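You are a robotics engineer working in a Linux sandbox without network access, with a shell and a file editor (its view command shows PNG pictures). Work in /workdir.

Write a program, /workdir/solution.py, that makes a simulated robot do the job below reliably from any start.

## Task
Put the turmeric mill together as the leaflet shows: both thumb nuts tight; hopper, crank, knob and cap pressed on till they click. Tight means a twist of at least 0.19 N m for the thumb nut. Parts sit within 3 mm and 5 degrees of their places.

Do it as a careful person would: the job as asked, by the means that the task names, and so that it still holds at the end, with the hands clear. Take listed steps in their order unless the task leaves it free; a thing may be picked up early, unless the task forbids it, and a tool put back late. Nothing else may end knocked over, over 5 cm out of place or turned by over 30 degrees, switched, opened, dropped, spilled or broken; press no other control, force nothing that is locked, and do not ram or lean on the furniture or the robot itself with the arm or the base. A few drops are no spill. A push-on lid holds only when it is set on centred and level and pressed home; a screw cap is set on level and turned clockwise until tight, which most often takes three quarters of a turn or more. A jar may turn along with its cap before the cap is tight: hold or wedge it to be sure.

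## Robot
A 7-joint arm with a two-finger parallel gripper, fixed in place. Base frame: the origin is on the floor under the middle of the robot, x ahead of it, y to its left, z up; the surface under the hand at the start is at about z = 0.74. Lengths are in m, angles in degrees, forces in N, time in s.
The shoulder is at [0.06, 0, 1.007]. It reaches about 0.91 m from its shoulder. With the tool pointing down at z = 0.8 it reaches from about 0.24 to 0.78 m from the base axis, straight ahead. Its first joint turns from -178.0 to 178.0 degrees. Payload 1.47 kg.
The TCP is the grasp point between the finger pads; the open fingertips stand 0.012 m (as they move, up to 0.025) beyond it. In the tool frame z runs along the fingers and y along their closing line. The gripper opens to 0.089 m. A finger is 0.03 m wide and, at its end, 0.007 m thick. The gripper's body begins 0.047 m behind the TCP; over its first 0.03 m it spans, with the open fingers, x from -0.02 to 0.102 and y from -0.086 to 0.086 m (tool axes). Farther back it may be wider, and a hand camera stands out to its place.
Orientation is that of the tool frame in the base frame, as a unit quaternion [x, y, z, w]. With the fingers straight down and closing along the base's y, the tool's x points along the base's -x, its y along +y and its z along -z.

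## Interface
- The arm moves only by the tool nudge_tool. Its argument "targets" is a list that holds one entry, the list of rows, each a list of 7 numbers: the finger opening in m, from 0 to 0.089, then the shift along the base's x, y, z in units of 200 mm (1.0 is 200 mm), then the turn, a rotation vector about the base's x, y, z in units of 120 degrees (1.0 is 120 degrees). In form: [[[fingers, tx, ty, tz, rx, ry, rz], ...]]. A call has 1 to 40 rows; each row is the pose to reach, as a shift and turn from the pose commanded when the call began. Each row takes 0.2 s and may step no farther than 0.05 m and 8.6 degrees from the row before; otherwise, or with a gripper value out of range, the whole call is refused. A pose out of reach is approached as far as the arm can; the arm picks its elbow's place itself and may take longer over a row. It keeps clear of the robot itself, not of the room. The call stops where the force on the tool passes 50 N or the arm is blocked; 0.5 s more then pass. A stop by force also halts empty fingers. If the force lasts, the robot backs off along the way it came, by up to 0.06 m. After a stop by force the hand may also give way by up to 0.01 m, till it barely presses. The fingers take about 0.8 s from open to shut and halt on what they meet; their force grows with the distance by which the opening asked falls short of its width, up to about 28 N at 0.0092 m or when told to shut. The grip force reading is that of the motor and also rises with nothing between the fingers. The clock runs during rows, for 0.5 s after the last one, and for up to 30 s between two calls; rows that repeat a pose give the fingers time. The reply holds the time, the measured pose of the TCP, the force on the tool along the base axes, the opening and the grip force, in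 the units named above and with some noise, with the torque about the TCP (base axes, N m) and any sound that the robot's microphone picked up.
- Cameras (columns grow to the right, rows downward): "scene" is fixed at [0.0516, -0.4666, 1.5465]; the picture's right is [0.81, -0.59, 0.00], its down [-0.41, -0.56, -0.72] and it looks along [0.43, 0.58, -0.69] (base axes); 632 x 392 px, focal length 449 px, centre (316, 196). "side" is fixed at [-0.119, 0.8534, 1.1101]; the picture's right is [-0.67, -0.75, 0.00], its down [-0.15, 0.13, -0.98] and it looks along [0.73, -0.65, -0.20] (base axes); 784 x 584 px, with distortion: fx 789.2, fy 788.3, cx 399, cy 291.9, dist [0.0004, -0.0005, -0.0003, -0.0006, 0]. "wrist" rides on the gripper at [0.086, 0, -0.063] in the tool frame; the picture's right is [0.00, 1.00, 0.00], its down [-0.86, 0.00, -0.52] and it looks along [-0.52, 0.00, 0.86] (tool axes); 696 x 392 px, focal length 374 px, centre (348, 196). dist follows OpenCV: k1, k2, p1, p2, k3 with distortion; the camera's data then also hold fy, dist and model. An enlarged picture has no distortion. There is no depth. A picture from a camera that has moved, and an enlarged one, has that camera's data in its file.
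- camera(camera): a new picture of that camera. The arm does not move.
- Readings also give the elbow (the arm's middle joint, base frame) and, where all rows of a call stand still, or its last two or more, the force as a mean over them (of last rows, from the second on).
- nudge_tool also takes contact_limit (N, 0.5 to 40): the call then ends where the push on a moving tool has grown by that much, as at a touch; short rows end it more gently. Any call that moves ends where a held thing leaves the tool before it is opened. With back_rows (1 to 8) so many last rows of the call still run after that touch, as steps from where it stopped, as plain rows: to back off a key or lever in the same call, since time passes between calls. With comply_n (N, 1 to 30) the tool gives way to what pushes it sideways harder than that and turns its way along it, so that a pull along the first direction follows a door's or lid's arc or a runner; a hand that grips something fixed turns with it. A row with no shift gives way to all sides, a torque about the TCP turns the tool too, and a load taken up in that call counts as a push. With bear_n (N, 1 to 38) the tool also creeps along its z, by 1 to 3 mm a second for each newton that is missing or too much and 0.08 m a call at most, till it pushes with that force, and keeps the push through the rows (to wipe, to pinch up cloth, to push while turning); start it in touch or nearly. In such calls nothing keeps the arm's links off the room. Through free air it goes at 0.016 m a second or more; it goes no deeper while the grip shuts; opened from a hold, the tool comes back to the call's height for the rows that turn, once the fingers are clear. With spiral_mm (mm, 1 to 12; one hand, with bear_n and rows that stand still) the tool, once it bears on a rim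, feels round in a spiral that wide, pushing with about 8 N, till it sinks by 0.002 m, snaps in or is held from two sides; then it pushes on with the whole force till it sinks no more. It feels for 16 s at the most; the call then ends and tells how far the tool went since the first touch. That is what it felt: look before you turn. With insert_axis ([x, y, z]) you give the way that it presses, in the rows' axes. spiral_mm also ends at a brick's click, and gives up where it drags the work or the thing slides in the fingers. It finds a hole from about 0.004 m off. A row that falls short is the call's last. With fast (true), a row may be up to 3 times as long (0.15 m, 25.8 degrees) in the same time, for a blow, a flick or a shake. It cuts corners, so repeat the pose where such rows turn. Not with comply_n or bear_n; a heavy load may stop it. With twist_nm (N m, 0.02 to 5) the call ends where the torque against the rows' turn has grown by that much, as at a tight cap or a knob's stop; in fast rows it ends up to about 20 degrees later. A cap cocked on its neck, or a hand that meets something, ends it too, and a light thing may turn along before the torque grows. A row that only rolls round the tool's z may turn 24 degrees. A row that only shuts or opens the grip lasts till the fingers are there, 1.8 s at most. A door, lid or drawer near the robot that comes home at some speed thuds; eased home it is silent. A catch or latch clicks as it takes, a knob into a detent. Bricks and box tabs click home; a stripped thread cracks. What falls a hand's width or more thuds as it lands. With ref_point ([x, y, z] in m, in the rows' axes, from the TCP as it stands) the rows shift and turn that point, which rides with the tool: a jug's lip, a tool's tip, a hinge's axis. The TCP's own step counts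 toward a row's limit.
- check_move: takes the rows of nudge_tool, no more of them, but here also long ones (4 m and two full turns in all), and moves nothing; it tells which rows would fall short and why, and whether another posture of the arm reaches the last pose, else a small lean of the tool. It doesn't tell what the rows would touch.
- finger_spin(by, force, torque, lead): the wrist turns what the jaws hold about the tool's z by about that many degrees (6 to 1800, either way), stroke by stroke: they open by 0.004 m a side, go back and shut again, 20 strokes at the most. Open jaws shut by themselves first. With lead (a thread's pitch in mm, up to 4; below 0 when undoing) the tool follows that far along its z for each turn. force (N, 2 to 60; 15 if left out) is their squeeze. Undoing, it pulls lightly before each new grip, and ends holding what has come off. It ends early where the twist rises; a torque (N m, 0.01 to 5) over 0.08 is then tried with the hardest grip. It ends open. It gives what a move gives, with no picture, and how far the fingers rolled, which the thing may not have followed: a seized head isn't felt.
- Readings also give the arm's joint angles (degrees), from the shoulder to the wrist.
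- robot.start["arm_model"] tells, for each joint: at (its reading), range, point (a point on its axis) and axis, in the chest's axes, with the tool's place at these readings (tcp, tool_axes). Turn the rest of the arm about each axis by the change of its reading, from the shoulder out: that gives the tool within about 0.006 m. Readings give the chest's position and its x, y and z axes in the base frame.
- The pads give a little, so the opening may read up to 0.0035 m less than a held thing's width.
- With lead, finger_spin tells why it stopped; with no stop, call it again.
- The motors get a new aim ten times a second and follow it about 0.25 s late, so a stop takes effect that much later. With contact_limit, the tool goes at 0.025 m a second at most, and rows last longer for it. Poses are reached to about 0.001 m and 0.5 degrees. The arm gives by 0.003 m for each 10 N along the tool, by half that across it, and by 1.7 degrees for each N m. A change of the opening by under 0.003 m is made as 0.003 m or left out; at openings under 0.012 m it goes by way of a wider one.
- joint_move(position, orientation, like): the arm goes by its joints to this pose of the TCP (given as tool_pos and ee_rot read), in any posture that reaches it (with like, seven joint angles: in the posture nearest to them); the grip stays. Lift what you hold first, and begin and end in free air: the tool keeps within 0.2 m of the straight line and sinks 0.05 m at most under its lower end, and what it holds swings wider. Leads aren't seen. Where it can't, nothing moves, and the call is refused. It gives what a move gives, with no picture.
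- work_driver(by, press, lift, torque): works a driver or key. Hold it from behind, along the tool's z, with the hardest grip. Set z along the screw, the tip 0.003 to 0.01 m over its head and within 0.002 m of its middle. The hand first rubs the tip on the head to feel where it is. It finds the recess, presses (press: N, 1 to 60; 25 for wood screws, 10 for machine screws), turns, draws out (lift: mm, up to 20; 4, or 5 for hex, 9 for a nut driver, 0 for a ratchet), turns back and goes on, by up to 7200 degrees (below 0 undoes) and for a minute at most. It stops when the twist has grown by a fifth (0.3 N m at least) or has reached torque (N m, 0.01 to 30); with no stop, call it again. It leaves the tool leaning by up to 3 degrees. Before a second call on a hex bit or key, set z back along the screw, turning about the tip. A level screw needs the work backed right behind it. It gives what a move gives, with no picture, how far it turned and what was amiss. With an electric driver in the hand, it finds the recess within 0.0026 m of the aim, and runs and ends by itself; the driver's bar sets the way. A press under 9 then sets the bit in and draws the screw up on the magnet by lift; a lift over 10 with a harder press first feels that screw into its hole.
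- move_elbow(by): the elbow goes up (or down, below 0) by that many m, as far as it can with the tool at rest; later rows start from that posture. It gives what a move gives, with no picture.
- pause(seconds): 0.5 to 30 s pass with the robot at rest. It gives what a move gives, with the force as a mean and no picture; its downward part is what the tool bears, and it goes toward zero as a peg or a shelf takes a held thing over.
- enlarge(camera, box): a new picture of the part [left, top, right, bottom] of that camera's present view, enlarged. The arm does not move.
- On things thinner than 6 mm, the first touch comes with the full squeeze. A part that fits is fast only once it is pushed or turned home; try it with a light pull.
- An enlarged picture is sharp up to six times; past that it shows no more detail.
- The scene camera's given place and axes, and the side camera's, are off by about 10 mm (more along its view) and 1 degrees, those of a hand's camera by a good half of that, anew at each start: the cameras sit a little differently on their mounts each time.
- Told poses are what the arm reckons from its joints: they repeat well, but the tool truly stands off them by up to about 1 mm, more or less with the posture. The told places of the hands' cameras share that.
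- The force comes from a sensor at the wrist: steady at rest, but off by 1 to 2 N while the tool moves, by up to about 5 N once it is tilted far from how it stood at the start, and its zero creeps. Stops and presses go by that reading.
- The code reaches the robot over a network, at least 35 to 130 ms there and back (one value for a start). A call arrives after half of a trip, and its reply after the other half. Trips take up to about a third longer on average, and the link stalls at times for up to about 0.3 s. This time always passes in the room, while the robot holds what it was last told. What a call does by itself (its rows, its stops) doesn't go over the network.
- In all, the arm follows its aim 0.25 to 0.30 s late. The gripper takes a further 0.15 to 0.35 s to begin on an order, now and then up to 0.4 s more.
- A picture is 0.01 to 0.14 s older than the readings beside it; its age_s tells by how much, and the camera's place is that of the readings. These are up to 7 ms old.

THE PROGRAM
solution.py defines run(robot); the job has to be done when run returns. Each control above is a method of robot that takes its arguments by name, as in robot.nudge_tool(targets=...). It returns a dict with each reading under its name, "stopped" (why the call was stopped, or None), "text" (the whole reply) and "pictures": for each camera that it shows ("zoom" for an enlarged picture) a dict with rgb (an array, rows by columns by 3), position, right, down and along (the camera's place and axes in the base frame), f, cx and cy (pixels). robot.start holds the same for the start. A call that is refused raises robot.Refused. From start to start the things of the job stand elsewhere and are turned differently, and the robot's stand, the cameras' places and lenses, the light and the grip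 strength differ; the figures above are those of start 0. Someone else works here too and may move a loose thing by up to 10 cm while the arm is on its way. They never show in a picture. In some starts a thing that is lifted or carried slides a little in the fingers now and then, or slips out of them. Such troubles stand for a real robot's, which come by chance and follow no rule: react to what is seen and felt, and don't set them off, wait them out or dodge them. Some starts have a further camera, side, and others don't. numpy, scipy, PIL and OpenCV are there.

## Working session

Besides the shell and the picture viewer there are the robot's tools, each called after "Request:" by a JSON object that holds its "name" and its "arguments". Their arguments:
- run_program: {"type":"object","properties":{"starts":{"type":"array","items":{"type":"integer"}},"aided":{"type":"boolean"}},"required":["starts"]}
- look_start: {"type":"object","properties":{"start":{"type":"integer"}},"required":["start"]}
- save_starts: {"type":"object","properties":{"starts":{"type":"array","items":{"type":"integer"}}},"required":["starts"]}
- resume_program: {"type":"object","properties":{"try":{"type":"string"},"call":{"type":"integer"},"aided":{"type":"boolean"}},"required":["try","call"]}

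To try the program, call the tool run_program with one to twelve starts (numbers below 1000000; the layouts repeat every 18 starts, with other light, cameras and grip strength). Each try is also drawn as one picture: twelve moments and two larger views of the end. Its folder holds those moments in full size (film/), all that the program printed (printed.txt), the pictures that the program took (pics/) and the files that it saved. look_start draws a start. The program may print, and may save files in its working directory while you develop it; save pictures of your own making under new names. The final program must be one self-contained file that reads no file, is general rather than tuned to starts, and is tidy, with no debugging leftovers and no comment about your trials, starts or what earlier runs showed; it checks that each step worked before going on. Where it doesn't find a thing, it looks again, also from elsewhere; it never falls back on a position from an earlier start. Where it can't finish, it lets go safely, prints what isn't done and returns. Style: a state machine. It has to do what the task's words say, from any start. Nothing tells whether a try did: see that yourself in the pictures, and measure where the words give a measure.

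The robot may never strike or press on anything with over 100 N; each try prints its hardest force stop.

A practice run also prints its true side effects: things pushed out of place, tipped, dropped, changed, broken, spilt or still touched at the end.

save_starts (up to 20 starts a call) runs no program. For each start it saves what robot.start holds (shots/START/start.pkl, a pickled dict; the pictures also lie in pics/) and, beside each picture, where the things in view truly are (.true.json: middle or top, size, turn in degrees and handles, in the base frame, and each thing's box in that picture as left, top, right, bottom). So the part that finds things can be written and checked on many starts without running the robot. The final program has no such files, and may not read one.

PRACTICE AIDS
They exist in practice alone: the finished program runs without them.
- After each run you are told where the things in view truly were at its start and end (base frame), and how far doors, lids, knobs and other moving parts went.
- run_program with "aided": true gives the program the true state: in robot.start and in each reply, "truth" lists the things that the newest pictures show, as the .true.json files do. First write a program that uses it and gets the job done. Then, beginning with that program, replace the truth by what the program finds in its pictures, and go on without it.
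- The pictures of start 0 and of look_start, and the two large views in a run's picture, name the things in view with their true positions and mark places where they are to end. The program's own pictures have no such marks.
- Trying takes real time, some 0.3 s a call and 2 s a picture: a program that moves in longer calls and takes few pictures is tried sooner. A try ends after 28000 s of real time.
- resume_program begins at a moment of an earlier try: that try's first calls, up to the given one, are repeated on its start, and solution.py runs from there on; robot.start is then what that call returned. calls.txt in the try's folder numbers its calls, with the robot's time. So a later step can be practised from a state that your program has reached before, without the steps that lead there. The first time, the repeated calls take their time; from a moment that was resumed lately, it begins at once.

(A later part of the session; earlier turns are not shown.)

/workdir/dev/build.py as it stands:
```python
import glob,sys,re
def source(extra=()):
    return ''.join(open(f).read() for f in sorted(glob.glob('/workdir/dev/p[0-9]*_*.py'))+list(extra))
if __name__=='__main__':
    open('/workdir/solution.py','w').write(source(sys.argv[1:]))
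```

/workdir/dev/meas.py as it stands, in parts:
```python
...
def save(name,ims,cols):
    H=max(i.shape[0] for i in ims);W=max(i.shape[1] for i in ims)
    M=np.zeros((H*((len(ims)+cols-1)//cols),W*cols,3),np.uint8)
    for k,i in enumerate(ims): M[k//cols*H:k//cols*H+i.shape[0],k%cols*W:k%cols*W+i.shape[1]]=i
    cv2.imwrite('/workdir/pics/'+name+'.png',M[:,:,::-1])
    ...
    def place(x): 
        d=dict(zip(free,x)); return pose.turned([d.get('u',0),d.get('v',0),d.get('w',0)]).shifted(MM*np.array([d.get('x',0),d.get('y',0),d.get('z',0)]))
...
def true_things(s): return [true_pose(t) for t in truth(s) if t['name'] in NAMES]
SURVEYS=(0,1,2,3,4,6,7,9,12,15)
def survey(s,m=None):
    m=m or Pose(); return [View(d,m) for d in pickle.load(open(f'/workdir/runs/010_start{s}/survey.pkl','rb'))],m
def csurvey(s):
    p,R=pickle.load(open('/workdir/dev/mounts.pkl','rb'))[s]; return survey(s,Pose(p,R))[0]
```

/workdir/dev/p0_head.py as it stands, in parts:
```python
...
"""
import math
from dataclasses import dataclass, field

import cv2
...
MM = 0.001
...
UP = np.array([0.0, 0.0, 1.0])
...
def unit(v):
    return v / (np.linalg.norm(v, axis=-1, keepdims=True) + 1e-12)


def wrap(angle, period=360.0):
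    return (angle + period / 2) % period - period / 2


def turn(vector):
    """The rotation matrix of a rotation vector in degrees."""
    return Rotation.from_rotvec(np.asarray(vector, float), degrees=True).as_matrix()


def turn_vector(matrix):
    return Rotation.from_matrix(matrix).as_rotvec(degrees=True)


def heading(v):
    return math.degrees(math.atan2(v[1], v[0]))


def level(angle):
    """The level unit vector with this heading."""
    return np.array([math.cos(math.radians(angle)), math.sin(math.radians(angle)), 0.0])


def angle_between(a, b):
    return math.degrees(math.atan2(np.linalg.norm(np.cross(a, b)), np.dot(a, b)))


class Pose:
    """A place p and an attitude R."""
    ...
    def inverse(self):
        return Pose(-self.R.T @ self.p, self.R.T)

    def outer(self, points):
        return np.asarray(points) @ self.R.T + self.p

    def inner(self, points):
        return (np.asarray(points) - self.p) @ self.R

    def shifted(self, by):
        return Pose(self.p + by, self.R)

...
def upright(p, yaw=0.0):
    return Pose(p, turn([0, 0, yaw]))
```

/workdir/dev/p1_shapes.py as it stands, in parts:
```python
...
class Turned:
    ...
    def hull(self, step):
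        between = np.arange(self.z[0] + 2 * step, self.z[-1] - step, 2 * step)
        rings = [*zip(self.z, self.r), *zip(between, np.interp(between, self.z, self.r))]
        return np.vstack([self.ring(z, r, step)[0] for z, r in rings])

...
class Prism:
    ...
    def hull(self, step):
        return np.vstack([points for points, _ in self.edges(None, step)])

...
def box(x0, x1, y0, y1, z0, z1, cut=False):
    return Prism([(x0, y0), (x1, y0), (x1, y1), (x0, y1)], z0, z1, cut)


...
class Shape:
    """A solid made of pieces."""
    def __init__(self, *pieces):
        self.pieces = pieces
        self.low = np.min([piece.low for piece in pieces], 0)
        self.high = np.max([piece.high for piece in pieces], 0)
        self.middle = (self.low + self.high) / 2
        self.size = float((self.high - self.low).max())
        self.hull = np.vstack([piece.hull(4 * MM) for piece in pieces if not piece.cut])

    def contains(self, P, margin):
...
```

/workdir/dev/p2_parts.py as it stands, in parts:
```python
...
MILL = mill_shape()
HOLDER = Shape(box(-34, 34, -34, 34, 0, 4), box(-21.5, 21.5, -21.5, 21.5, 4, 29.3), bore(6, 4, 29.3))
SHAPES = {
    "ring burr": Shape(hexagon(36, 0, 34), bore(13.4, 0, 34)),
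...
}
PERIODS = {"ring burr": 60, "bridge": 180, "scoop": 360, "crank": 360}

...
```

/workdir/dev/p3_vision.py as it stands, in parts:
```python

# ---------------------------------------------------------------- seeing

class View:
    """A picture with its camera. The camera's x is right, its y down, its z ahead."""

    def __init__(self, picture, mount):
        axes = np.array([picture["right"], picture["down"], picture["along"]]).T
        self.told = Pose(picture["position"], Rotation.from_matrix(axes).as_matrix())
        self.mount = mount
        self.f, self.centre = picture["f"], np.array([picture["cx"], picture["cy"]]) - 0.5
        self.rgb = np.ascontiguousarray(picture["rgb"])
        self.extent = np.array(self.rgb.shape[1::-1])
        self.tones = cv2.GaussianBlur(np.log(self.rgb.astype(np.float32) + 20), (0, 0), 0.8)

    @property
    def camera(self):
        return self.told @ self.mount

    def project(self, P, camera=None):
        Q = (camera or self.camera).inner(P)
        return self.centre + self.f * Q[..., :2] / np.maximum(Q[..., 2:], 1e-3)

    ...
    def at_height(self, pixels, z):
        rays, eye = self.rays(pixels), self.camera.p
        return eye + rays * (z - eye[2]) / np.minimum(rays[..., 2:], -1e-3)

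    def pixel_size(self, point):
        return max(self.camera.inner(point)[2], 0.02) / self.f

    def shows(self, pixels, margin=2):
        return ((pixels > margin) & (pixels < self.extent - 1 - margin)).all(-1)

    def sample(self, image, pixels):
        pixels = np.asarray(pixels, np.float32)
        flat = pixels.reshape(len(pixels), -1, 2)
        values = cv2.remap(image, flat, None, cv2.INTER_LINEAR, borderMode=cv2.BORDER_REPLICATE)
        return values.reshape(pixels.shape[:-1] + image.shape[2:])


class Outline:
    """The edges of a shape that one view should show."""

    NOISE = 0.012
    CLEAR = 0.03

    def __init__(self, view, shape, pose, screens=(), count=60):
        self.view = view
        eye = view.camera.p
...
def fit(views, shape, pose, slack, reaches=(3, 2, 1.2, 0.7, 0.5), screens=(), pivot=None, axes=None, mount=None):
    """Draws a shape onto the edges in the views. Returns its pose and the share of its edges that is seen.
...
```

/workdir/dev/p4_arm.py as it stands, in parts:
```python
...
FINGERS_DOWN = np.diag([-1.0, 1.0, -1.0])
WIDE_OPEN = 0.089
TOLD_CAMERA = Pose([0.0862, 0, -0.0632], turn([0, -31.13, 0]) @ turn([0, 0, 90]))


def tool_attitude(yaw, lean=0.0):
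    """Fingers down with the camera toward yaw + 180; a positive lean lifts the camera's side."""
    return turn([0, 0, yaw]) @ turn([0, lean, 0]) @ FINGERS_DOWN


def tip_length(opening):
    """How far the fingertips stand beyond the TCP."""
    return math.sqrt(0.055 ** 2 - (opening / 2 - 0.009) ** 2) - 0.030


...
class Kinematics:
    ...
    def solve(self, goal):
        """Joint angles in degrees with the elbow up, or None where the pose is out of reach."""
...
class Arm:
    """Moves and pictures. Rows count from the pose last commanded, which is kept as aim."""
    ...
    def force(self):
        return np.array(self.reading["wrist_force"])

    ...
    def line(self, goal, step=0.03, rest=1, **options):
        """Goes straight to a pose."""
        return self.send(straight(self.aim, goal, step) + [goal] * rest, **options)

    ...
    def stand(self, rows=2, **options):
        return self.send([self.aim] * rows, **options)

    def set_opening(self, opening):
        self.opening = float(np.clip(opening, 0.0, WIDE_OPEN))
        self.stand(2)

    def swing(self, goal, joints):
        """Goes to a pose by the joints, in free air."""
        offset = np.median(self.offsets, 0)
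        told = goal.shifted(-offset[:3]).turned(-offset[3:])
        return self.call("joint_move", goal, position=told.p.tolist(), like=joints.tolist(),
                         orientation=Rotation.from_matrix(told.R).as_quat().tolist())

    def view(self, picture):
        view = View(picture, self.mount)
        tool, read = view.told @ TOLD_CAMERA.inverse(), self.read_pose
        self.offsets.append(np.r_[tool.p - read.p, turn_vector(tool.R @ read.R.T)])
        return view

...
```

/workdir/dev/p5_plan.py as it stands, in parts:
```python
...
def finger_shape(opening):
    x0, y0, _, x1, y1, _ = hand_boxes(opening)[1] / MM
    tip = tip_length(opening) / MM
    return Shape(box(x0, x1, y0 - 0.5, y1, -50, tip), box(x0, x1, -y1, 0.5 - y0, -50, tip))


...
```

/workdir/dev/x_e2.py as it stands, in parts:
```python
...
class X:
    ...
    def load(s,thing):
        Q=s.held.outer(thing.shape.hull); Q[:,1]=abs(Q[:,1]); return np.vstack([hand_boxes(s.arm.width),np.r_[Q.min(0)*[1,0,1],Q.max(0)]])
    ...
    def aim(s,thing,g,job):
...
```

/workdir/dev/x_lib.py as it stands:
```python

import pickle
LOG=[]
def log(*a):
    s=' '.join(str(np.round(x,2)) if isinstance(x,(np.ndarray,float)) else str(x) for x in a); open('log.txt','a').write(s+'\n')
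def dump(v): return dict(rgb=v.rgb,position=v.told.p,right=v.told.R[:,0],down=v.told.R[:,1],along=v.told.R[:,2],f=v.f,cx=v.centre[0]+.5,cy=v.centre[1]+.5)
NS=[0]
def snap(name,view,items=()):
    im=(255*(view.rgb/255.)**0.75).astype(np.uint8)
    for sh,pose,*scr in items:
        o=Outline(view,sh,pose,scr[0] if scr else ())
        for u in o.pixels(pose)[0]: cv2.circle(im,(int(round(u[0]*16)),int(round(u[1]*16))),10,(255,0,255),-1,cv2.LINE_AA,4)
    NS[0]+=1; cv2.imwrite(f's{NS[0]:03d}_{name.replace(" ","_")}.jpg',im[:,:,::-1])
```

```bash
cd /workdir && python3 - <<'E'
s=open('dev/p0_head.py').read()
s=s.replace("import math\nfrom dataclasses import dataclass, field\n","import copy\nimport math\nfrom dataclasses import dataclass\nfrom functools import cached_property, lru_cache\n")
open('dev/p0_head.py','w').write(s)
s=open('dev/p1_shapes.py').read()
s=s.replace('''        self.hull = np.vstack([piece.hull(4 * MM) for piece in pieces if not piece.cut])
''','''        self.lumps = [piece.hull(4 * MM) for piece in pieces if not piece.cut]
        self.hull = np.vstack(self.lumps)
''')
s=s.rstrip('\n')+'''

    @lru_cache(maxsize=None)
    def sketch(self, bearing, slant):
        """A few of the edge points that are seen from this direction."""
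        way = math.sin(math.radians(slant)) * level(bearing) + math.cos(math.radians(slant)) * UP
        P, T = self.edges(self.middle + 0.35 * way, self.size / 16)
        chosen = np.linspace(0, len(P) - 1, min(len(P), 90)).astype(int)
        return P[chosen], T[chosen]

'''
open('dev/p1_shapes.py','w').write(s)
s=open('dev/p2_parts.py').read()
s=s.replace('''SHAPES = {''','''LEAFLET_PLAN = Shape(box(98, 179.5, -0.01, 0, 24.5, 79.4))
LEAFLET = Shape(box(-211, 211, 0, 2, 0, 297), box(-202, 202, -0.01, 0, 7.5, 93), *LEAFLET_PLAN.pieces)
LEAFLET_STANCE = Pose([0, 0, 2 * MM], turn([-30, 0, 0]))
SHAPES = {''',1)
s=s.replace('''PERIODS =''','''COLOURS = {"ring burr": "dark", "scoop": "wood", "spindle": "steel", "spacer": "brass", "cone burr": "dark",
           "auger": "orange", "hopper": "brass", "bridge": "green", "bush": "brass", "thumb nut": "dark",
           "fineness ring": "steel", "crank": "dark", "cap": "red", "knob": "wood"}
PERIODS =''')
open('dev/p2_parts.py','w').write(s)
s=open('dev/p3_vision.py').read()
s=s.replace('''        self.tones = cv2.GaussianBlur(np.log(self.rgb.astype(np.float32) + 20), (0, 0), 0.8)

''','''        self.tones = cv2.GaussianBlur(np.log(self.rgb.astype(np.float32) + 20), (0, 0), 0.8)
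        self.tool = self.told @ TOLD_CAMERA.inverse()
        self.opening = opening

''').replace("def __init__(self, picture, mount):","def __init__(self, picture, mount, opening=WIDE_OPEN):")
s=s.replace('''class Outline:''','''    def silhouette(self, shape, pose):
        mask = np.zeros(self.extent[::-1], np.uint8)
        for lump in shape.lumps:
            points = pose.outer(lump)
            pixels = self.project(points[self.camera.inner(points)[:, 2] > 0.02])
            if len(pixels) > 2:
                cv2.fillConvexPoly(mask, cv2.convexHull(np.int32(pixels * 8)), 1, shift=3)
        return mask


class Outline:''').replace("image.shape[2:])\n\n\n    def sil","image.shape[2:])\n\n    def sil")
s=s.replace('''# ---------------------------------------------------------------- seeing
''','''# ---------------------------------------------------------------- seeing

WIDE_OPEN = 0.089
TOLD_CAMERA = Pose([0.0862, 0, -0.0632], turn([0, -31.13, 0]) @ turn([0, 0, 90]))

''')
s+='''
# Hues as log(red / green) and log(blue / green) over those of the table: middle and spread.
HUES = {"red": ((0.87, -0.04), (0.3, 0.2)), "orange": ((0.57, -0.58), (0.17, 0.35)),
        "brass": ((0.17, -0.66), (0.11, 0.22)), "wood": ((0.26, -0.38), (0.1, 0.15)),
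        "green": ((-0.35, -0.1), (0.15, 0.15)), "dark": ((-0.03, 0.03), (0.12, 0.14)),
        "steel": ((-0.02, 0.02), (0.12, 0.14))}


def shades(view):
    return cv2.GaussianBlur(np.log(view.rgb.astype(np.float32) + 8), (0, 0), 0.8)


def blurred(image, sigma):
    return cv2.GaussianBlur(image, (0, 0), sigma)


def widened(mask, radius):
    return cv2.dilate(mask, cv2.getStructuringElement(cv2.MORPH_ELLIPSE, (2 * int(radius) + 1,) * 2))


class Finder:
    """Searches one view for shapes that rest on the table: by colour first, then by their edges."""

    GRID = 36

    def __init__(self, view, table_shade, table_z, screens=()):
        self.view, self.table_z = view, table_z
        self.screens = [(finger_shape(view.opening), view.tool), *screens]
        self.pixel = view.pixel_size(view.at_height(view.centre, table_z))
        self.free = np.ones(view.extent[::-1], np.float32)
        for shape, pose in self.screens:
            self.free[widened(view.silhouette(shape, pose), 1 + 2 * MM / self.pixel) > 0] = 0
        red, green, blue = cv2.split(shades(view) - table_shade.astype(np.float32))
        self.hue = np.dstack([red - green, blue - green])
        light = (red + green + blue) / 3
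        self.contrast = light - self.surroundings(np.where(self.free > 0, light, 0))

    def surroundings(self, image):
        """The median over a hand's width about each pixel."""
        small = cv2.resize(image, None, fx=self.pixel / 0.005, fy=self.pixel / 0.005, interpolation=cv2.INTER_AREA)
        small = cv2.medianBlur(np.uint8(np.clip(small * 64 + 160, 0, 255)), 21)
        return cv2.resize((np.float32(small) - 160) / 64, image.shape[::-1])

    @lru_cache(maxsize=16)
    def colour(self, name):
        """For each pixel, how well it suits a colour (0 to 1)."""
        middle, spread = HUES[name]
        suits = np.exp(-0.5 * (((self.hue - middle) / spread) ** 2).sum(2) ** 2)
        if name == "dark":
            suits *= np.clip((-0.3 - self.contrast) / 0.3, 0, 1)
        if name == "steel":
            detail = np.abs(self.contrast - blurred(self.contrast, 2 * MM / self.pixel))
            suits *= np.clip(blurred(detail, 3 * MM / self.pixel) / 0.04 - 0.3, 0, 1) * np.clip(4 + 5 * self.contrast, 0, 1)
        return np.float32(suits * self.free)

    def seeds(self, colour, size):
        """Pixels about which a thing of this colour and size may lie."""
        amount = blurred(self.colour(colour), size / 6 / self.pixel)
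        span = 2 * int(size / 2.5 / self.pixel) + 1
        rows, columns = np.nonzero((amount == cv2.dilate(amount, np.ones((span, span)))) & (amount > 0.15))
        seeds = []
        for k in np.argsort(-amount[rows, columns]):
            pixel = np.array([columns[k], rows[k]], float)
            if all(np.abs(pixel - other).max() > span / 2 for other in seeds):
                seeds.append(pixel)
        return seeds

    def patch(self, pixel, size, colour):
        """A coarse view about a pixel, with the edge strength in eight directions and the colour."""
        view, half = self.view, int(1.4 * self.GRID)
        scale = min(1.0, self.GRID * view.pixel_size(view.at_height(pixel, self.table_z)) / size)
        patch = copy.copy(view)
        patch.f, patch.centre = view.f * scale, (view.centre - pixel) * scale + half
        patch.extent = np.array([2 * half + 1] * 2)
        layers = np.dstack([view.tones, self.colour(colour), self.free])
        span = int(patch.extent[0] / scale)
        corner = np.array([[1, 0, (span - 1) / 2 - pixel[0]], [0, 1, (span - 1) / 2 - pixel[1]]])
        layers = cv2.resize(cv2.warpAffine(layers, corner, (span, span)), tuple(patch.extent), interpolation=cv2.INTER_AREA)
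        gx, gy = (cv2.Sobel(layers[..., :3], -1, *way, scale=1 / 8) for way in ((1, 0), (0, 1)))
        slopes = np.array([np.linalg.norm(gx * way[0] + gy * way[1], axis=2) for way in map(level, np.arange(8) * 22.5)])
        slopes = np.clip(slopes - np.roll(slopes, 4, 0) - Outline.NOISE, 0, None) * (cv2.erode(layers[..., 4], None) > 0.9)
        edges = np.array([blurred(cv2.dilate(layer / (layer + 0.05), None), 0.8) for layer in np.float32(slopes)])
        return patch, edges, np.ascontiguousarray(layers[..., 3])

    def slide(self, patch, edges, colour, shape, pose, reach):
        """Slides a shape over a patch. Returns the best score and the pose that has it."""
        middle = pose.outer(shape.middle)
        way = pose.inner(patch.camera.p) - shape.middle
        P, T = shape.sketch(15 * round(heading(way) / 15), 10 * round(angle_between(way, UP) / 10))
        pixels = patch.project(pose.outer(P))
        along = patch.project(pose.outer(P + MM * T)) - pixels
        layer = np.round(np.arctan2(along[:, 0], -along[:, 1]) / np.pi * 8).astype(int) % 8
        column, row = np.clip(np.round(pixels).astype(int) - reach, 0, patch.extent - 2 * reach - 1).T
        windows = np.lib.stride_tricks.sliding_window_view(edges, (2 * reach + 1,) * 2, (1, 2))
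        inside = patch.silhouette(shape, pose)[reach:-reach, reach:-reach]
        rim = widened(inside, 4) - widened(inside, 1)
        kernel = np.float32(inside / max(inside.sum(), 1) - 0.7 * rim / max(rim.sum(), 1))
        score = windows[layer, row, column].mean(0) * (0.2 + cv2.matchTemplate(colour, kernel, cv2.TM_CCORR))
        best = np.array(np.unravel_index(score.argmax(), score.shape))[::-1] - reach
        return score.max(), pose.shifted(patch.at_height(patch.project(middle) + best, middle[2]) - middle)

    def suit(self, shape, pose, colour):
        """How well the colour fills a shape's silhouette and ends at its rim."""
        inside = self.view.silhouette(shape, pose)
        gap = 1 + 1.5 * MM / self.pixel
        rim = widened(inside, 3 * gap) - widened(inside, gap)
        shares = [(self.colour(colour) * mask).sum() / max((self.free * mask).sum(), 1) for mask in (inside, rim)]
        return float(np.clip(1.4 * shares[0], 0, 1) * (1 - 0.7 * shares[1]))

    def search(self, shape, colour, stance, yaws, within):
        """Yields (score, pose) for each place where the shape may stand in its stance."""
        height = self.table_z + stance.outer(shape.middle)[2]
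        for seed in self.seeds(colour, shape.size):
            spot = self.view.at_height(seed, height)
            if not within(spot):
                continue
            patch = self.patch(seed, shape.size, colour)
            poses = [upright([0, 0, self.table_z], yaw) @ stance for yaw in yaws]
            poses = [pose.shifted(spot - pose.outer(shape.middle)) for pose in poses]
            tries = sorted((self.slide(*patch, shape, pose, self.GRID // 2) for pose in poses), key=lambda t: -t[0])
            tries = [self.slide(*patch, shape, pose, 4) for _, pose in tries[:6]]
            score, pose = max(tries, key=lambda t: t[0])
            if score > 0.12:
                yield self.judge(shape, colour, pose, len(yaws) > 1)

    def judge(self, shape, colour, pose, turns):
        """Fits a shape that is roughly in place. Returns its score and pose."""
        reach = max(shape.size / self.GRID * 1.5, 2.5 * self.pixel) / MM
        pose, support = fit([self.view], shape, pose, (5, 5, 0, 0, 0, 10 * turns),
                            reach * np.array([1, 0.7, 0.4, 0.2]), self.screens)
        outline = Outline(self.view, shape, pose, self.screens)
        seen = min(1.0, 1.25 * len(outline.P) / outline.total)
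        return support * seen * self.suit(shape, pose, colour), pose

'''
open('dev/p3_vision.py','w').write(s)
s=open('dev/p4_arm.py').read()
s=s.replace('''WIDE_OPEN = 0.089
TOLD_CAMERA = Pose([0.0862, 0, -0.0632], turn([0, -31.13, 0]) @ turn([0, 0, 90]))
''','').replace('''        view = View(picture, self.mount)
        tool, read = view.told @ TOLD_CAMERA.inverse(), self.read_pose
        self.offsets.append(np.r_[tool.p - read.p, turn_vector(tool.R @ read.R.T)])''','''        view, read = View(picture, self.mount, self.width), self.read_pose
        self.offsets.append(np.r_[view.tool.p - read.p, turn_vector(view.tool.R @ read.R.T)])''')
open('dev/p4_arm.py','w').write(s)
E
cat > dev/t_find.py <<'E'
exec(open('/workdir/dev/meas.py').read())
import time
def table_shade(V): return np.median(np.vstack([shades(v)[60:260:4,150:550:4].reshape(-1,3) for v in V]),0)
within=lambda p:0.2<p[0]<1.0 and -.62<p[1]<.66
res={}
for s in map(int,sys.argv[1:]):
    V,m=survey(s); tab=table_shade(V); t=time.time()
    F=[Finder(v,tab,.7405) for v in V]
    M=sorted(((sc,k,p) for k,f in enumerate(F) for sc,p in f.search(MILL,'green',Pose(),range(-140,-39,8),within)),key=lambda x:-x[0])
    print(s,'mill',[(round(sc,2),k,p.p[:2].round(3).tolist(),round(p.yaw)) for sc,k,p in M[:4]],round(time.time()-t,1))
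    V=csurvey(s); F=[Finder(v,tab,.7405) for v in V]
    mill=max((x for f in F for x in f.search(MILL,'green',Pose(),range(-140,-39,8),within)),key=lambda x:x[0])[1]
    t=time.time(); L=[]
    for k,f in enumerate(F):
        for sc,p in f.search(LEAFLET_PLAN,'green',LEAFLET_STANCE,range(-130,-49,8),within):
            if sc>.1:
                p,su=fit([f.view],LEAFLET,p,(20,20,0,0,0,10),(12,8,5,3,2),f.screens); L.append((su,sc,k,p))
    L.sort(key=lambda x:-x[0]); print('  leaflet',[(round(su,2),round(sc,2),k,p.p[:2].round(3).tolist(),round(p.yaw)) for su,sc,k,p in L[:3]],round(time.time()-t,1))
    res[s]=(mill.p,mill.R,L[0][3].p,L[0][3].R)
    pickle.dump(res[s],open(f'/workdir/dev/fix{s}.pkl','wb'))
E
python3 dev/t_find.py 0 1 2 3 4 & python3 dev/t_find.py 6 7 9 12 15; wait
```

```text
Traceback (most recent call last):
  File "/workdir/dev/t_find.py", line 9, in <module>
    M=sorted(((sc,k,p) for k,f in enumerate(F) for sc,p in f.search(MILL,'green',Pose(),range(-140,-39,8),within)),key=lambda x:-x[0])
  File "/workdir/dev/t_find.py", line 9, in <genexpr>
    M=sorted(((sc,k,p) for k,f in enumerate(F) for sc,p in f.search(MILL,'green',Pose(),range(-140,-39,8),within)),key=lambda x:-x[0])
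                                                           ~~~~~~~~^^^^^^^^^^^^^^^^^^^^^^^^^^^^^^^^^^^^^^^^^^^^^^
  File "<string>", line 625, in search
  File "<string>", line 586, in patch
cv2.error: OpenCV(4.12.0) /io/opencv/modules/imgproc/src/resize.cpp:4045: error: (-215:Assertion failed) func != 0 && cn <= 4 in function 'resize'

Traceback (most recent call last):
  File "/workdir/dev/t_find.py", line 9, in <module>
    M=sorted(((sc,k,p) for k,f in enumerate(F) for sc,p in f.search(MILL,'green',Pose(),range(-140,-39,8),within)),key=lambda x:-x[0])
  File "/workdir/dev/t_find.py", line 9, in <genexpr>
    M=sorted(((sc,k,p) for k,f in enumerate(F) for sc,p in f.search(MILL,'green',Pose(),range(-140,-39,8),within)),key=lambda x:-x[0])
                                                           ~~~~~~~~^^^^^^^^^^^^^^^^^^^^^^^^^^^^^^^^^^^^^^^^^^^^^^
  File "<string>", line 625, in search
  File "<string>", line 586, in patch
cv2.error: OpenCV(4.12.0) /io/opencv/modules/imgproc/src/resize.cpp:4045: error: (-215:Assertion failed) func != 0 && cn <= 4 in function 'resize'
```

```bash
cd /workdir && python3 - <<'E'
s=open('dev/p3_vision.py').read()
a=s.index("        layers = np.dstack([view.tones"); b=s.index("    def slide(")
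s=s[:a]+'''        span = round(patch.extent[0] / scale)
        corner = np.array([[1, 0, (span - 1) / 2 - pixel[0]], [0, 1, (span - 1) / 2 - pixel[1]]])
        tones, colour, free = (cv2.resize(cv2.warpAffine(layer, corner, (span, span)), tuple(patch.extent),
                                          interpolation=cv2.INTER_AREA)
                               for layer in (view.tones, self.colour(colour), self.free))
        gx, gy = (cv2.Sobel(tones, -1, *way, scale=1 / 8) for way in ((1, 0), (0, 1)))
        slopes = np.array([np.linalg.norm(gx * way[0] + gy * way[1], axis=2) for way in map(level, np.arange(8) * 22.5)])
        slopes = np.clip(slopes - np.roll(slopes, 4, 0) - Outline.NOISE, 0, None) * (cv2.erode(free, None) > 0.9)
        edges = np.array([blurred(cv2.dilate(layer / (layer + 0.05), None), 0.8) for layer in np.float32(slopes)])
        return patch, edges, colour

'''+s[b:]
open('dev/p3_vision.py','w').write(s)
E
export OMP_NUM_THREADS=1 OPENBLAS_NUM_THREADS=1; python3 dev/t_find.py 0 1 2 3 4 > /tmp/a.txt 2>&1 & python3 dev/t_find.py 6 7 9 12 15 >/tmp/b.txt 2>&1; wait; cat /tmp/a.txt /tmp/b.txt | sed 's/np.float32//g;s/np.float64//g'
```

```text
0 mill [(0.6, 0, [0.623, 0.128], -90), (0.5, 5, [0.625, 0.13], -90), (0.36, 2, [0.621, 0.127], -93), (0.06, 4, [0.604, 0.051], -124)] 1.8
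  leaflet [(0.81, 0.56, 2, [0.816, 0.365], -90), (0.81, 0.56, 2, [0.816, 0.365], -90), (0.74, 0.55, 1, [0.816, 0.362], -90)] 0.6
1 mill [(0.57, 0, [0.627, 0.129], -90), (0.55, 5, [0.625, 0.127], -90), (0.45, 2, [0.623, 0.125], -90), (0.07, 4, [0.598, 0.043], -124)] 1.2
  leaflet [(0.63, 0.35, 2, [0.797, 0.329], -91), (0.63, 0.35, 2, [0.797, 0.329], -91), (0.55, 0.37, 1, [0.798, 0.326], -91)] 0.9
2 mill [(0.6, 5, [0.62, 0.079], -90), (0.47, 0, [0.616, 0.089], -90), (0.38, 2, [0.627, 0.075], -90), (0.28, 4, [0.617, 0.074], -85)] 1.5
  leaflet [(0.74, 0.41, 2, [0.81, 0.313], -89), (0.74, 0.41, 2, [0.81, 0.313], -89), (0.65, 0.46, 1, [0.81, 0.31], -89)] 0.8
3 mill [(0.64, 4, [0.621, -0.023], -91), (0.63, 5, [0.62, -0.026], -90), (0.47, 2, [0.622, -0.024], -93), (0.06, 0, [0.597, 0.09], -59)] 1.5
  leaflet [(0.78, 0.55, 2, [0.785, 0.246], -81), (0.78, 0.55, 2, [0.785, 0.246], -81), (0.67, 0.52, 1, [0.785, 0.245], -81)] 0.8
4 mill [(0.68, 5, [0.609, 0.075], -90), (0.36, 0, [0.608, 0.077], -86), (0.35, 2, [0.621, 0.076], -92), (0.24, 4, [0.605, 0.059], -84)] 1.0
  leaflet [(0.79, 0.57, 2, [0.817, 0.297], -90), (0.79, 0.57, 2, [0.817, 0.297], -90), (0.72, 0.56, 1, [0.817, 0.293], -90)] 0.7
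6 mill [(0.53, 2, [0.671, 0.016], -90), (0.39, 4, [0.673, 0.012], -91), (0.3, 5, [0.659, 0.016], -90), (0.05, 0, [0.649, 0.128], -117)] 1.6
  leaflet [(0.67, 0.15, 2, [0.775, 0.291], -87), (0.32, 0.31, 4, [0.652, 0.117], -89), (0.31, 0.4, 2, [0.61, 0.183], -89)] 0.7
7 mill [(0.62, 5, [0.615, 0.076], -90), (0.39, 0, [0.611, 0.083], -93), (0.38, 2, [0.623, 0.075], -90), (0.28, 4, [0.615, 0.066], -86)] 1.8
  leaflet [(0.68, 0.27, 0, [0.748, 0.387], -95), (0.65, 0.47, 1, [0.746, 0.386], -95), (0.65, 0.47, 1, [0.746, 0.386], -95)] 0.9
9 mill [(0.62, 2, [0.625, 0.08], -90), (0.58, 5, [0.624, 0.079], -90), (0.46, 0, [0.622, 0.086], -90), (0.28, 4, [0.623, 0.071], -86)] 1.2
  leaflet [(0.71, 0.5, 2, [0.794, 0.31], -94), (0.71, 0.5, 2, [0.794, 0.31], -94), (0.63, 0.48, 1, [0.794, 0.306], -94)] 0.6
12 mill [(0.57, 5, [0.615, 0.121], -90), (0.56, 0, [0.617, 0.126], -90), (0.35, 2, [0.621, 0.118], -90), (0.11, 0, [0.584, 0.135], -85)] 1.2
  leaflet [(0.66, 0.44, 2, [0.752, 0.341], -91), (0.66, 0.44, 2, [0.752, 0.341], -91), (0.59, 0.45, 1, [0.752, 0.338], -91)] 0.6
15 mill [(0.64, 0, [0.664, 0.174], -90), (0.43, 5, [0.658, 0.173], -94), (0.34, 2, [0.665, 0.172], -91), (0.12, 1, [0.676, 0.226], -123)] 1.1
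  leaflet [(0.75, 0.53, 2, [0.844, 0.393], -92), (0.75, 0.53, 2, [0.844, 0.393], -92), (0.74, 0.56, 1, [0.844, 0.39], -92)] 0.6
```

```bash
cd /workdir && cat > dev/t_parts.py <<'E'
exec(open('/workdir/dev/meas.py').read())
import time
def table_shade(V): return np.median(np.vstack([shades(v)[60:260:4,150:550:4].reshape(-1,3) for v in V]),0)
within=lambda p:0.2<p[0]<1.0 and -.62<p[1]<.66
KN=Pose([0,0,.013],turn([0,90,0]))
for s in map(int,sys.argv[1:]):
    V=csurvey(s); tab=table_shade(V); t=time.time()
    a=pickle.load(open(f'/workdir/dev/fix{s}.pkl','rb')); scr=[(MILL,Pose(*a[:2])),(LEAFLET,Pose(*a[2:]))]
    F=[Finder(v,tab,.7405,scr) for v in V]; T=true_things(s); line=[]
    for n in SHAPES:
        sh,col,st,per=SHAPES[n],COLOURS[n],Pose(),PERIODS.get(n)
        if n=='spindle': sh,col,per=HOLDER,'wood',90
        if n=='knob': st,per=KN,360
        R=[(sc,p,k) for k,f in enumerate(F) for sc,p in f.search(sh,col,st,range(0,per,10) if per else [0],within)]
        tr=[p for m,p in T if m==n]
        d=lambda p,q:np.linalg.norm((p.p-q.p)[:2])
        good=[max([sc for sc,p,k in R if d(p,q)<.005],default=0) for q in tr]
        bad=max([(sc,p.p[:2].round(2).tolist(),k) for sc,p,k in R if all(d(p,q)>.012 for q in tr)],default=(0,0,0))
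        near=[m for m,p in T if bad[0] and np.linalg.norm(p.p[:2]-bad[1])<.05]
        line.append(f"{n[:6]} {'/'.join('%.2f'%g for g in good)}"+(f" !{bad[0]:.2f}{near[0][:5] if near else bad[1]}" if bad[0]>.6*min(good,default=0) else ''))
    print(s,round(time.time()-t),' | '.join(line),flush=True)
E
export OMP_NUM_THREADS=1 OPENBLAS_NUM_THREADS=1; python3 dev/t_parts.py 0 1 2 3 4 > /tmp/a.txt 2>&1 & python3 dev/t_parts.py 6 7 9 12 15 >/tmp/b.txt 2>&1; wait; cat /tmp/a.txt /tmp/b.txt
```

```text
0 10 ring b 0.86 | scoop 0.40 !0.35spind | spindl 0.76 | spacer 0.49 !0.37bush | cone b 0.70 | auger 0.49 | hopper 0.34 | bridge 0.93 | bush 0.75 !0.58[0.54, -0.41] | thumb  0.76/0.77 !0.54crank | finene 0.73 | crank 0.68 | cap 0.72 | knob 0.68
1 8 ring b 0.75 !0.48hoppe | scoop 0.31 !0.33spind | spindl 0.70 | spacer 0.41 !0.41bush | cone b 0.48 !0.40thumb | auger 0.46 | hopper 0.25 | bridge 0.72 | bush 0.72 !0.59[0.54, -0.41] | thumb  0.70/0.73 !0.55[0.62, -0.47] | finene 0.38 !0.37[0.62, -0.47] | crank 0.64 | cap 0.70 | knob 0.63
2 9 ring b 0.80 | scoop 0.46 !0.33spind | spindl 0.74 | spacer 0.34 !0.44bush | cone b 0.71 | auger 0.50 | hopper 0.27 | bridge 0.80 | bush 0.68 !0.56[0.54, -0.46] | thumb  0.72/0.68 !0.53cone  | finene 0.59 | crank 0.75 | cap 0.73 | knob 0.72
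3 9 ring b 0.89 | scoop 0.53 | spindl 0.74 | spacer 0.50 !0.48bush | cone b 0.63 | auger 0.41 | hopper 0.31 | bridge 0.85 | bush 0.71 !0.47[0.54, -0.56] | thumb  0.82/0.78 !0.50crank | finene 0.67 | crank 0.77 | cap 0.75 | knob 0.59 !0.37spind
4 11 ring b 0.86 | scoop 0.50 !0.34spind | spindl 0.77 | spacer 0.49 !0.41bush | cone b 0.63 !0.44crank | auger 0.50 | hopper 0.25 | bridge 0.89 | bush 0.80 !0.53[0.54, -0.46] | thumb  0.83/0.74 !0.57[0.61, -0.53] | finene 0.70 | crank 0.57 !0.35space | cap 0.61 | knob 0.72
6 9 ring b 0.82 | scoop 0.33 !0.35spind | spindl 0.69 | spacer 0.49 !0.41bush | cone b 0.45 !0.41thumb | auger 0.41 | hopper 0.25 | bridge 0.73 | bush 0.70 !0.44[0.59, -0.51] | thumb  0.78/0.71 !0.56[0.67, -0.58] | finene 0.65 | crank 0.59 | cap 0.60 | knob 0.67
7 8 ring b 0.88 | scoop 0.49 !0.37spind | spindl 0.78 | spacer 0.29 !0.39bush | cone b 0.65 !0.42thumb | auger 0.65 | hopper 0.30 | bridge 0.79 | bush 0.68 !0.58[0.54, -0.46] | thumb  0.75/0.83 !0.52[0.61, -0.52] | finene 0.64 | crank 0.59 !0.45[0.45, -0.36] | cap 0.67 | knob 0.60
9 8 ring b 0.87 | scoop 0.59 | spindl 0.75 | spacer 0.41 !0.29hoppe | cone b 0.62 | auger 0.70 | hopper 0.38 | bridge 0.72 | bush 0.71 !0.51[0.54, -0.46] | thumb  0.74/0.73 !0.54crank | finene 0.75 | crank 0.39 !0.38[0.45, 0.13] | cap 0.82 | knob 0.66
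12 8 ring b 0.85 | scoop 0.36 !0.31spind | spindl 0.81 | spacer 0.36 !0.40bush | cone b 0.59 !0.38ring  | auger 0.66 | hopper 0.35 | bridge 0.89 | bush 0.73 !0.47[0.54, -0.41] | thumb  0.70/0.71 !0.57ring  | finene 0.67 !0.45[0.62, -0.48] | crank 0.67 !0.59[0.71, -0.16] | cap 0.67 | knob 0.68
15 9 ring b 0.84 | scoop 0.60 | spindl 0.76 | spacer 0.35 !0.38bush | cone b 0.76 !0.47ring  | auger 0.60 | hopper 0.29 | bridge 0.89 | bush 0.80 | thumb  0.80/0.80 !0.62cone  | finene 0.61 !0.38[0.57, -0.55] | crank 0.76 | cap 0.70 | knob 0.74
```

```bash
cd /workdir && cat > /tmp/t6.py <<'E'
exec(open('/workdir/dev/meas.py').read())
def table_shade(V): return np.median(np.vstack([shades(v)[60:260:4,150:550:4].reshape(-1,3) for v in V]),0)
from collections import defaultdict
R=defaultdict(list); ims=[]
for s in SURVEYS:
    V=csurvey(s); tab=table_shade(V); F=[Finder(v,tab,.7405) for v in V]
    for n,p in true_things(s):
        sh=SHAPES[n]
        for f in F:
            v=f.view; u=v.project(p.outer(sh.hull))
            if not v.shows(u,3).all() or (u[:,1].max()>250 and abs(u[:,0]-348).max()>130): continue
            q,su=fit([v],sh,p,(2,2,0,0,0,2),(3,2,1)); m=v.silhouette(sh,q)
            R[n].append((su,(f.colour(COLOURS[n])*m).sum()/m.sum(),f.suit(sh,q,COLOURS[n])))
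            if n in('hopper','scoop','spacer','auger','fineness ring') and len(R[n])%3==1 and len(R[n])<12:
                c=u.mean(0); r=int(np.ptp(u,axis=0).max()*.75)+3
                g=lambda im:cv2.resize(cv2.getRectSubPix(im,(2*r,2*r),tuple(c)),(150,150))
                ims+=[(n,np.hstack([g(v.rgb),np.uint8(np.dstack([g(f.colour(COLOURS[n]))*255]*3))]))]
for n,a in R.items(): print('%-14s'%n,np.percentile(a,[5,50,95],axis=0).T.round(2).tolist())
save('m1',[i for n,i in sorted(ims,key=lambda x:x[0])],4)
E
python3 /tmp/t6.py
```

```text
scoop          [[0.58, 0.62, 0.71], [0.35, 0.39, 0.55], [0.48, 0.54, 0.77]]
ring burr      [[0.71, 0.81, 0.89], [0.56, 0.75, 0.89], [0.78, 0.95, 1.0]]
spindle        [[0.51, 0.61, 0.73], [0.25, 0.32, 0.5], [0.34, 0.44, 0.7]]
spacer         [[0.42, 0.55, 0.72], [0.39, 0.47, 0.53], [0.55, 0.66, 0.74]]
cone burr      [[0.52, 0.64, 0.71], [0.58, 0.83, 0.89], [0.83, 1.0, 1.0]]
auger          [[0.46, 0.58, 0.7], [0.45, 0.59, 0.76], [0.63, 0.82, 1.0]]
bush           [[0.68, 0.71, 0.8], [0.64, 0.7, 0.76], [0.9, 0.97, 1.0]]
fineness ring  [[0.65, 0.78, 0.85], [0.52, 0.71, 0.92], [0.65, 0.74, 0.89]]
hopper         [[0.55, 0.71, 0.82], [0.21, 0.26, 0.3], [0.3, 0.37, 0.42]]
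thumb nut      [[0.67, 0.75, 0.84], [0.88, 0.95, 0.98], [0.92, 0.98, 1.0]]
crank          [[0.6, 0.68, 0.77], [0.69, 0.87, 0.91], [0.85, 0.96, 0.99]]
knob           [[0.64, 0.71, 0.78], [0.55, 0.67, 0.74], [0.77, 0.94, 1.0]]
cap            [[0.59, 0.71, 0.81], [0.59, 0.71, 0.75], [0.82, 0.99, 1.0]]
bridge         [[0.62, 0.71, 0.83], [0.82, 0.84, 0.87], [1.0, 1.0, 1.0]]
```

View /workdir/pics/m1.png

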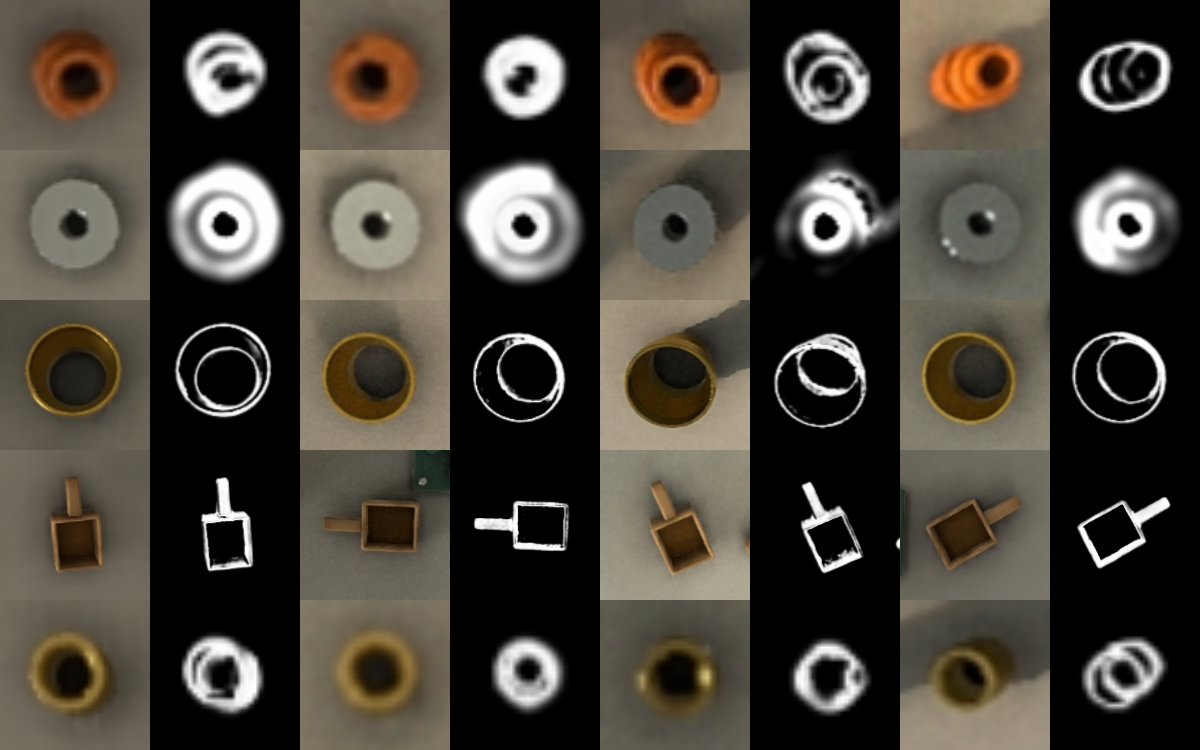

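```bash
cd /workdir && python3 - <<'E'
s=open('dev/p3_vision.py').read()
a=s.index("# Hues as log"); b=s.index("def shades")
s=s[:a]+'''# A hue is the pair log(red / green), log(blue / green), less the table's: its angle, spread and least size.
HUES = {"red": (-3, 22, 0.45), "orange": (-45, 16, 0.55), "wood": (-56, 14, 0.24),
        "brass": (-75, 12, 0.33), "green": (196, 25, 0.18)}


'''+s[b:]
a=s.index("        middle, spread = HUES[name]"); b=s.index("        return np.float32(suits")
s=s[:a]+'''        if name in HUES:
            angle, spread, least = HUES[name]
            suits = np.exp(-0.5 * (wrap(self.hue - angle) / spread) ** 4) * ramp(self.strength, 0.75 * least, 1.15 * least)
        elif name == "dark":
            suits = ramp(self.strength, 0.24, 0.14) * ramp(self.contrast, -0.3, -0.6)
        else:
            detail = np.abs(self.contrast - blurred(self.contrast, 2 * MM / self.pixel))
            suits = ramp(self.strength, 0.26, 0.16) * ramp(blurred(detail, 3 * MM / self.pixel), 0.012, 0.05)
            suits *= ramp(self.contrast, -1.0, -0.7)
'''+s[b:]
s=s.replace("        self.hue = np.dstack([red - green, blue - green])\n","        self.strength, self.hue = cv2.cartToPolar(red - green, blue - green, angleInDegrees=True)\n")
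s=s.replace("def blurred(","def ramp(value, none, full):\n    return np.clip((value - none) / (full - none), 0, 1)\n\n\ndef blurred(")
s=s.replace("np.clip(1.4 * shares[0], 0, 1)","ramp(shares[0], 0, 0.6)")
open('dev/p3_vision.py','w').write(s)
E
export OMP_NUM_THREADS=1 OPENBLAS_NUM_THREADS=1; python3 dev/t_parts.py 0 1 2 3 4 > /tmp/a.txt 2>&1 & python3 dev/t_parts.py 6 7 9 12 15 >/tmp/b.txt 2>&1; wait; cat /tmp/a.txt /tmp/b.txt
```

```text
0 13 ring b 0.86 | scoop 0.58 !0.36spind | spindl 0.79 | spacer 0.69 !0.45bush | cone b 0.70 !0.42[0.5, 0.13] | auger 0.62 !0.39scoop | hopper 0.84 | bridge 0.93 | bush 0.82 !0.56[0.54, -0.41] | thumb  0.76/0.77 !0.54crank | finene 0.77 | crank 0.69 | cap 0.72 | knob 0.76
1 11 ring b 0.75 !0.47hoppe | scoop 0.52 !0.31spind | spindl 0.74 !0.48scoop | spacer 0.51 !0.39bush | cone b 0.48 !0.40thumb | auger 0.50 !0.30scoop | hopper 0.57 | bridge 0.72 | bush 0.72 !0.58[0.54, -0.41] | thumb  0.70/0.73 !0.55[0.62, -0.47] | finene 0.47 !0.41[0.62, -0.47] | crank 0.64 | cap 0.71 | knob 0.69
2 12 ring b 0.80 | scoop 0.64 | spindl 0.76 | spacer 0.59 !0.41bush | cone b 0.71 | auger 0.57 | hopper 0.67 | bridge 0.80 | bush 0.75 !0.52[0.54, -0.46] | thumb  0.72/0.68 !0.53cone  | finene 0.59 !0.47cone  | crank 0.75 | cap 0.77 | knob 0.77
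3 13 ring b 0.89 | scoop 0.71 | spindl 0.74 | spacer 0.72 !0.50bush | cone b 0.63 !0.41hoppe | auger 0.51 !0.35scoop | hopper 0.81 | bridge 0.85 | bush 0.84 | thumb  0.82/0.78 !0.50crank | finene 0.67 !0.47thumb | crank 0.77 | cap 0.75 | knob 0.66
4 13 ring b 0.86 | scoop 0.62 !0.39spind | spindl 0.77 | spacer 0.72 !0.46bush | cone b 0.62 !0.43[0.61, -0.53] | auger 0.68 | hopper 0.70 | bridge 0.89 | bush 0.82 | thumb  0.83/0.73 !0.57[0.61, -0.53] | finene 0.67 !0.47thumb | crank 0.55 !0.36space | cap 0.83 | knob 0.72
6 13 ring b 0.82 | scoop 0.60 !0.44spind | spindl 0.73 | spacer 0.66 !0.44bush | cone b 0.44 !0.44[0.64, -0.12] | auger 0.60 | hopper 0.65 | bridge 0.73 | bush 0.70 | thumb  0.78/0.71 !0.56[0.67, -0.58] | finene 0.68 | crank 0.58 | cap 0.60 | knob 0.72
7 11 ring b 0.88 | scoop 0.70 | spindl 0.78 !0.49scoop | spacer 0.55 !0.39bush | cone b 0.65 !0.42thumb | auger 0.65 | hopper 0.72 | bridge 0.79 | bush 0.73 !0.53[0.54, -0.46] | thumb  0.75/0.83 !0.52[0.61, -0.52] | finene 0.63 !0.40[0.62, -0.53] | crank 0.59 !0.39[0.45, -0.36] | cap 0.69 | knob 0.75
9 10 ring b 0.87 | scoop 0.59 | spindl 0.79 | spacer 0.56 !0.42bush | cone b 0.62 !0.39crank | auger 0.70 | hopper 0.81 | bridge 0.72 | bush 0.73 !0.46[0.54, -0.46] | thumb  0.74/0.73 !0.55crank | finene 0.76 | crank 0.44 !0.38[0.45, 0.13] | cap 0.82 | knob 0.70
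12 11 ring b 0.85 | scoop 0.61 | spindl 0.83 | spacer 0.54 !0.40bush | cone b 0.68 | auger 0.70 | hopper 0.81 | bridge 0.90 | bush 0.77 | thumb  0.70/0.71 !0.57ring  | finene 0.67 !0.47[0.62, -0.48] | crank 0.67 !0.59[0.71, -0.16] | cap 0.72 | knob 0.72
15 12 ring b 0.84 | scoop 0.71 | spindl 0.76 | spacer 0.60 !0.42bush | cone b 0.76 !0.47ring  | auger 0.61 | hopper 0.80 | bridge 0.89 | bush 0.80 | thumb  0.80/0.80 !0.67cone  | finene 0.60 !0.48[0.57, -0.55] | crank 0.76 | cap 0.72 | knob 0.77
```

```bash
cd /workdir
cat > dev/x_t.py <<'E'

def run(robot):
    arm=Arm(robot); np.set_printoptions(suppress=True); arm.set_opening(0)
    for p,yaw,z in (((.6189,.0742),-90,.8985),((.6189,.1742),90,.8985)):
        goal=Pose([*p,z+tip_length(0)],tool_attitude(yaw)); up=goal.shifted(UP*.06)
        arm.swing(up,arm.kinematics.solve(up)); arm.line(goal.shifted(UP*.005)); arm.stand(2)
        def rep(tag): log(tag,arm.reading['time_s'],'aim',(arm.aim.p-goal.p)/MM,'pose',(arm.pose.p-goal.p)/MM,turn_vector(arm.pose.R@goal.R.T),'F',arm.force,np.array(arm.reading['moment']),arm.reading['stopped'])
        rep('above'); log(arm.joints)
        out=unit((goal.p-arm.kinematics.shoulder)*[1,1,0])
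        for k in (0,.4,.8):
            for d in (3,6,9,12):
                g=goal.shifted(-UP*d*MM-k*d*MM*out); arm.line(g,step=.002,rest=2); arm.aim=g if not arm.reading['stopped'] else arm.aim; rep(f'k{k} d{d}')
                if arm.force[2]>36: break
            arm.line(goal.shifted(UP*.005),step=.004,rest=2); rep('off')
        arm.line(goal.shifted(-UP*.001),step=.002); arm.stand(10,bear_n=30); rep('bear'); arm.line(up); rep('off')
E
python3 dev/build.py dev/x_lib.py dev/x_t.py
```

```text
(no output)
```

Request:
{"name": "run_program", "arguments": {"starts": [0]}}

```text
start 0: the program ran to its end; ended at 75 s after 43 calls; force stops 0; side effects: none; picture: runs/016_start0/film.png
truly, at the start (base frame, m): catch scoop middle [0.491, 0.313, 0.757], turned 116.0 degrees; six-sided ring burr middle [0.75, 0.221, 0.757], turned 54.0 degrees; mill spindle middle [0.64, 0.37, 0.808], turned -66.0 degrees; brass spacer middle [0.593, 0.512, 0.746], turned -42.0 degrees; cone burr middle [0.622, 0.242, 0.753], turned 93.0 degrees; feed auger middle [0.483, 0.004, 0.75], turned 173.0 degrees; bearing bridge middle [0.388, -0.062, 0.745], turned 84.0 degrees; flanged bush middle [0.431, -0.23, 0.749], turned 44.0 degrees; fineness ring middle [0.58, -0.215, 0.745], turned 170.0 degrees; brass hopper middle [0.799, 0.068, 0.762], turned 54.0 degrees; thumb nut middle [0.707, 0.135, 0.747], turned -96.0 degrees; thumb nut middle [0.569, -0.069, 0.747], turned 69.0 degrees; mill crank middle [0.496, 0.154, 0.752], turned -82.0 degrees; crank knob middle [0.553, 0.019, 0.753], turned -95.0 degrees; red spindle cap middle [0.714, -0.131, 0.747], turned 6.0 degrees
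truly, at the end (base frame, m): catch scoop middle [0.491, 0.313, 0.757], turned 116.0 degrees; six-sided ring burr middle [0.75, 0.221, 0.757], turned 54.0 degrees; mill spindle middle [0.64, 0.37, 0.808], turned -66.0 degrees; brass spacer middle [0.593, 0.512, 0.746], turned -42.0 degrees; cone burr middle [0.622, 0.242, 0.753], turned 93.0 degrees; feed auger middle [0.483, 0.004, 0.75], turned 173.0 degrees; bearing bridge middle [0.388, -0.062, 0.745], turned 84.0 degrees; flanged bush middle [0.431, -0.23, 0.749], turned 44.0 degrees; fineness ring middle [0.58, -0.215, 0.745], turned 170.0 degrees; brass hopper middle [0.799, 0.068, 0.762], turned 54.0 degrees; thumb nut middle [0.707, 0.135, 0.747], turned -96.0 degrees; thumb nut middle [0.569, -0.069, 0.747], turned 69.0 degrees; mill crank middle [0.496, 0.154, 0.752], turned -82.0 degrees; crank knob middle [0.553, 0.019, 0.753], turned -95.0 degrees; red spindle cap middle [0.714, -0.131, 0.747], turned 6.0 degrees; spindle holder middle [0.64, 0.37, 0.755], turned -66.0 degrees
```

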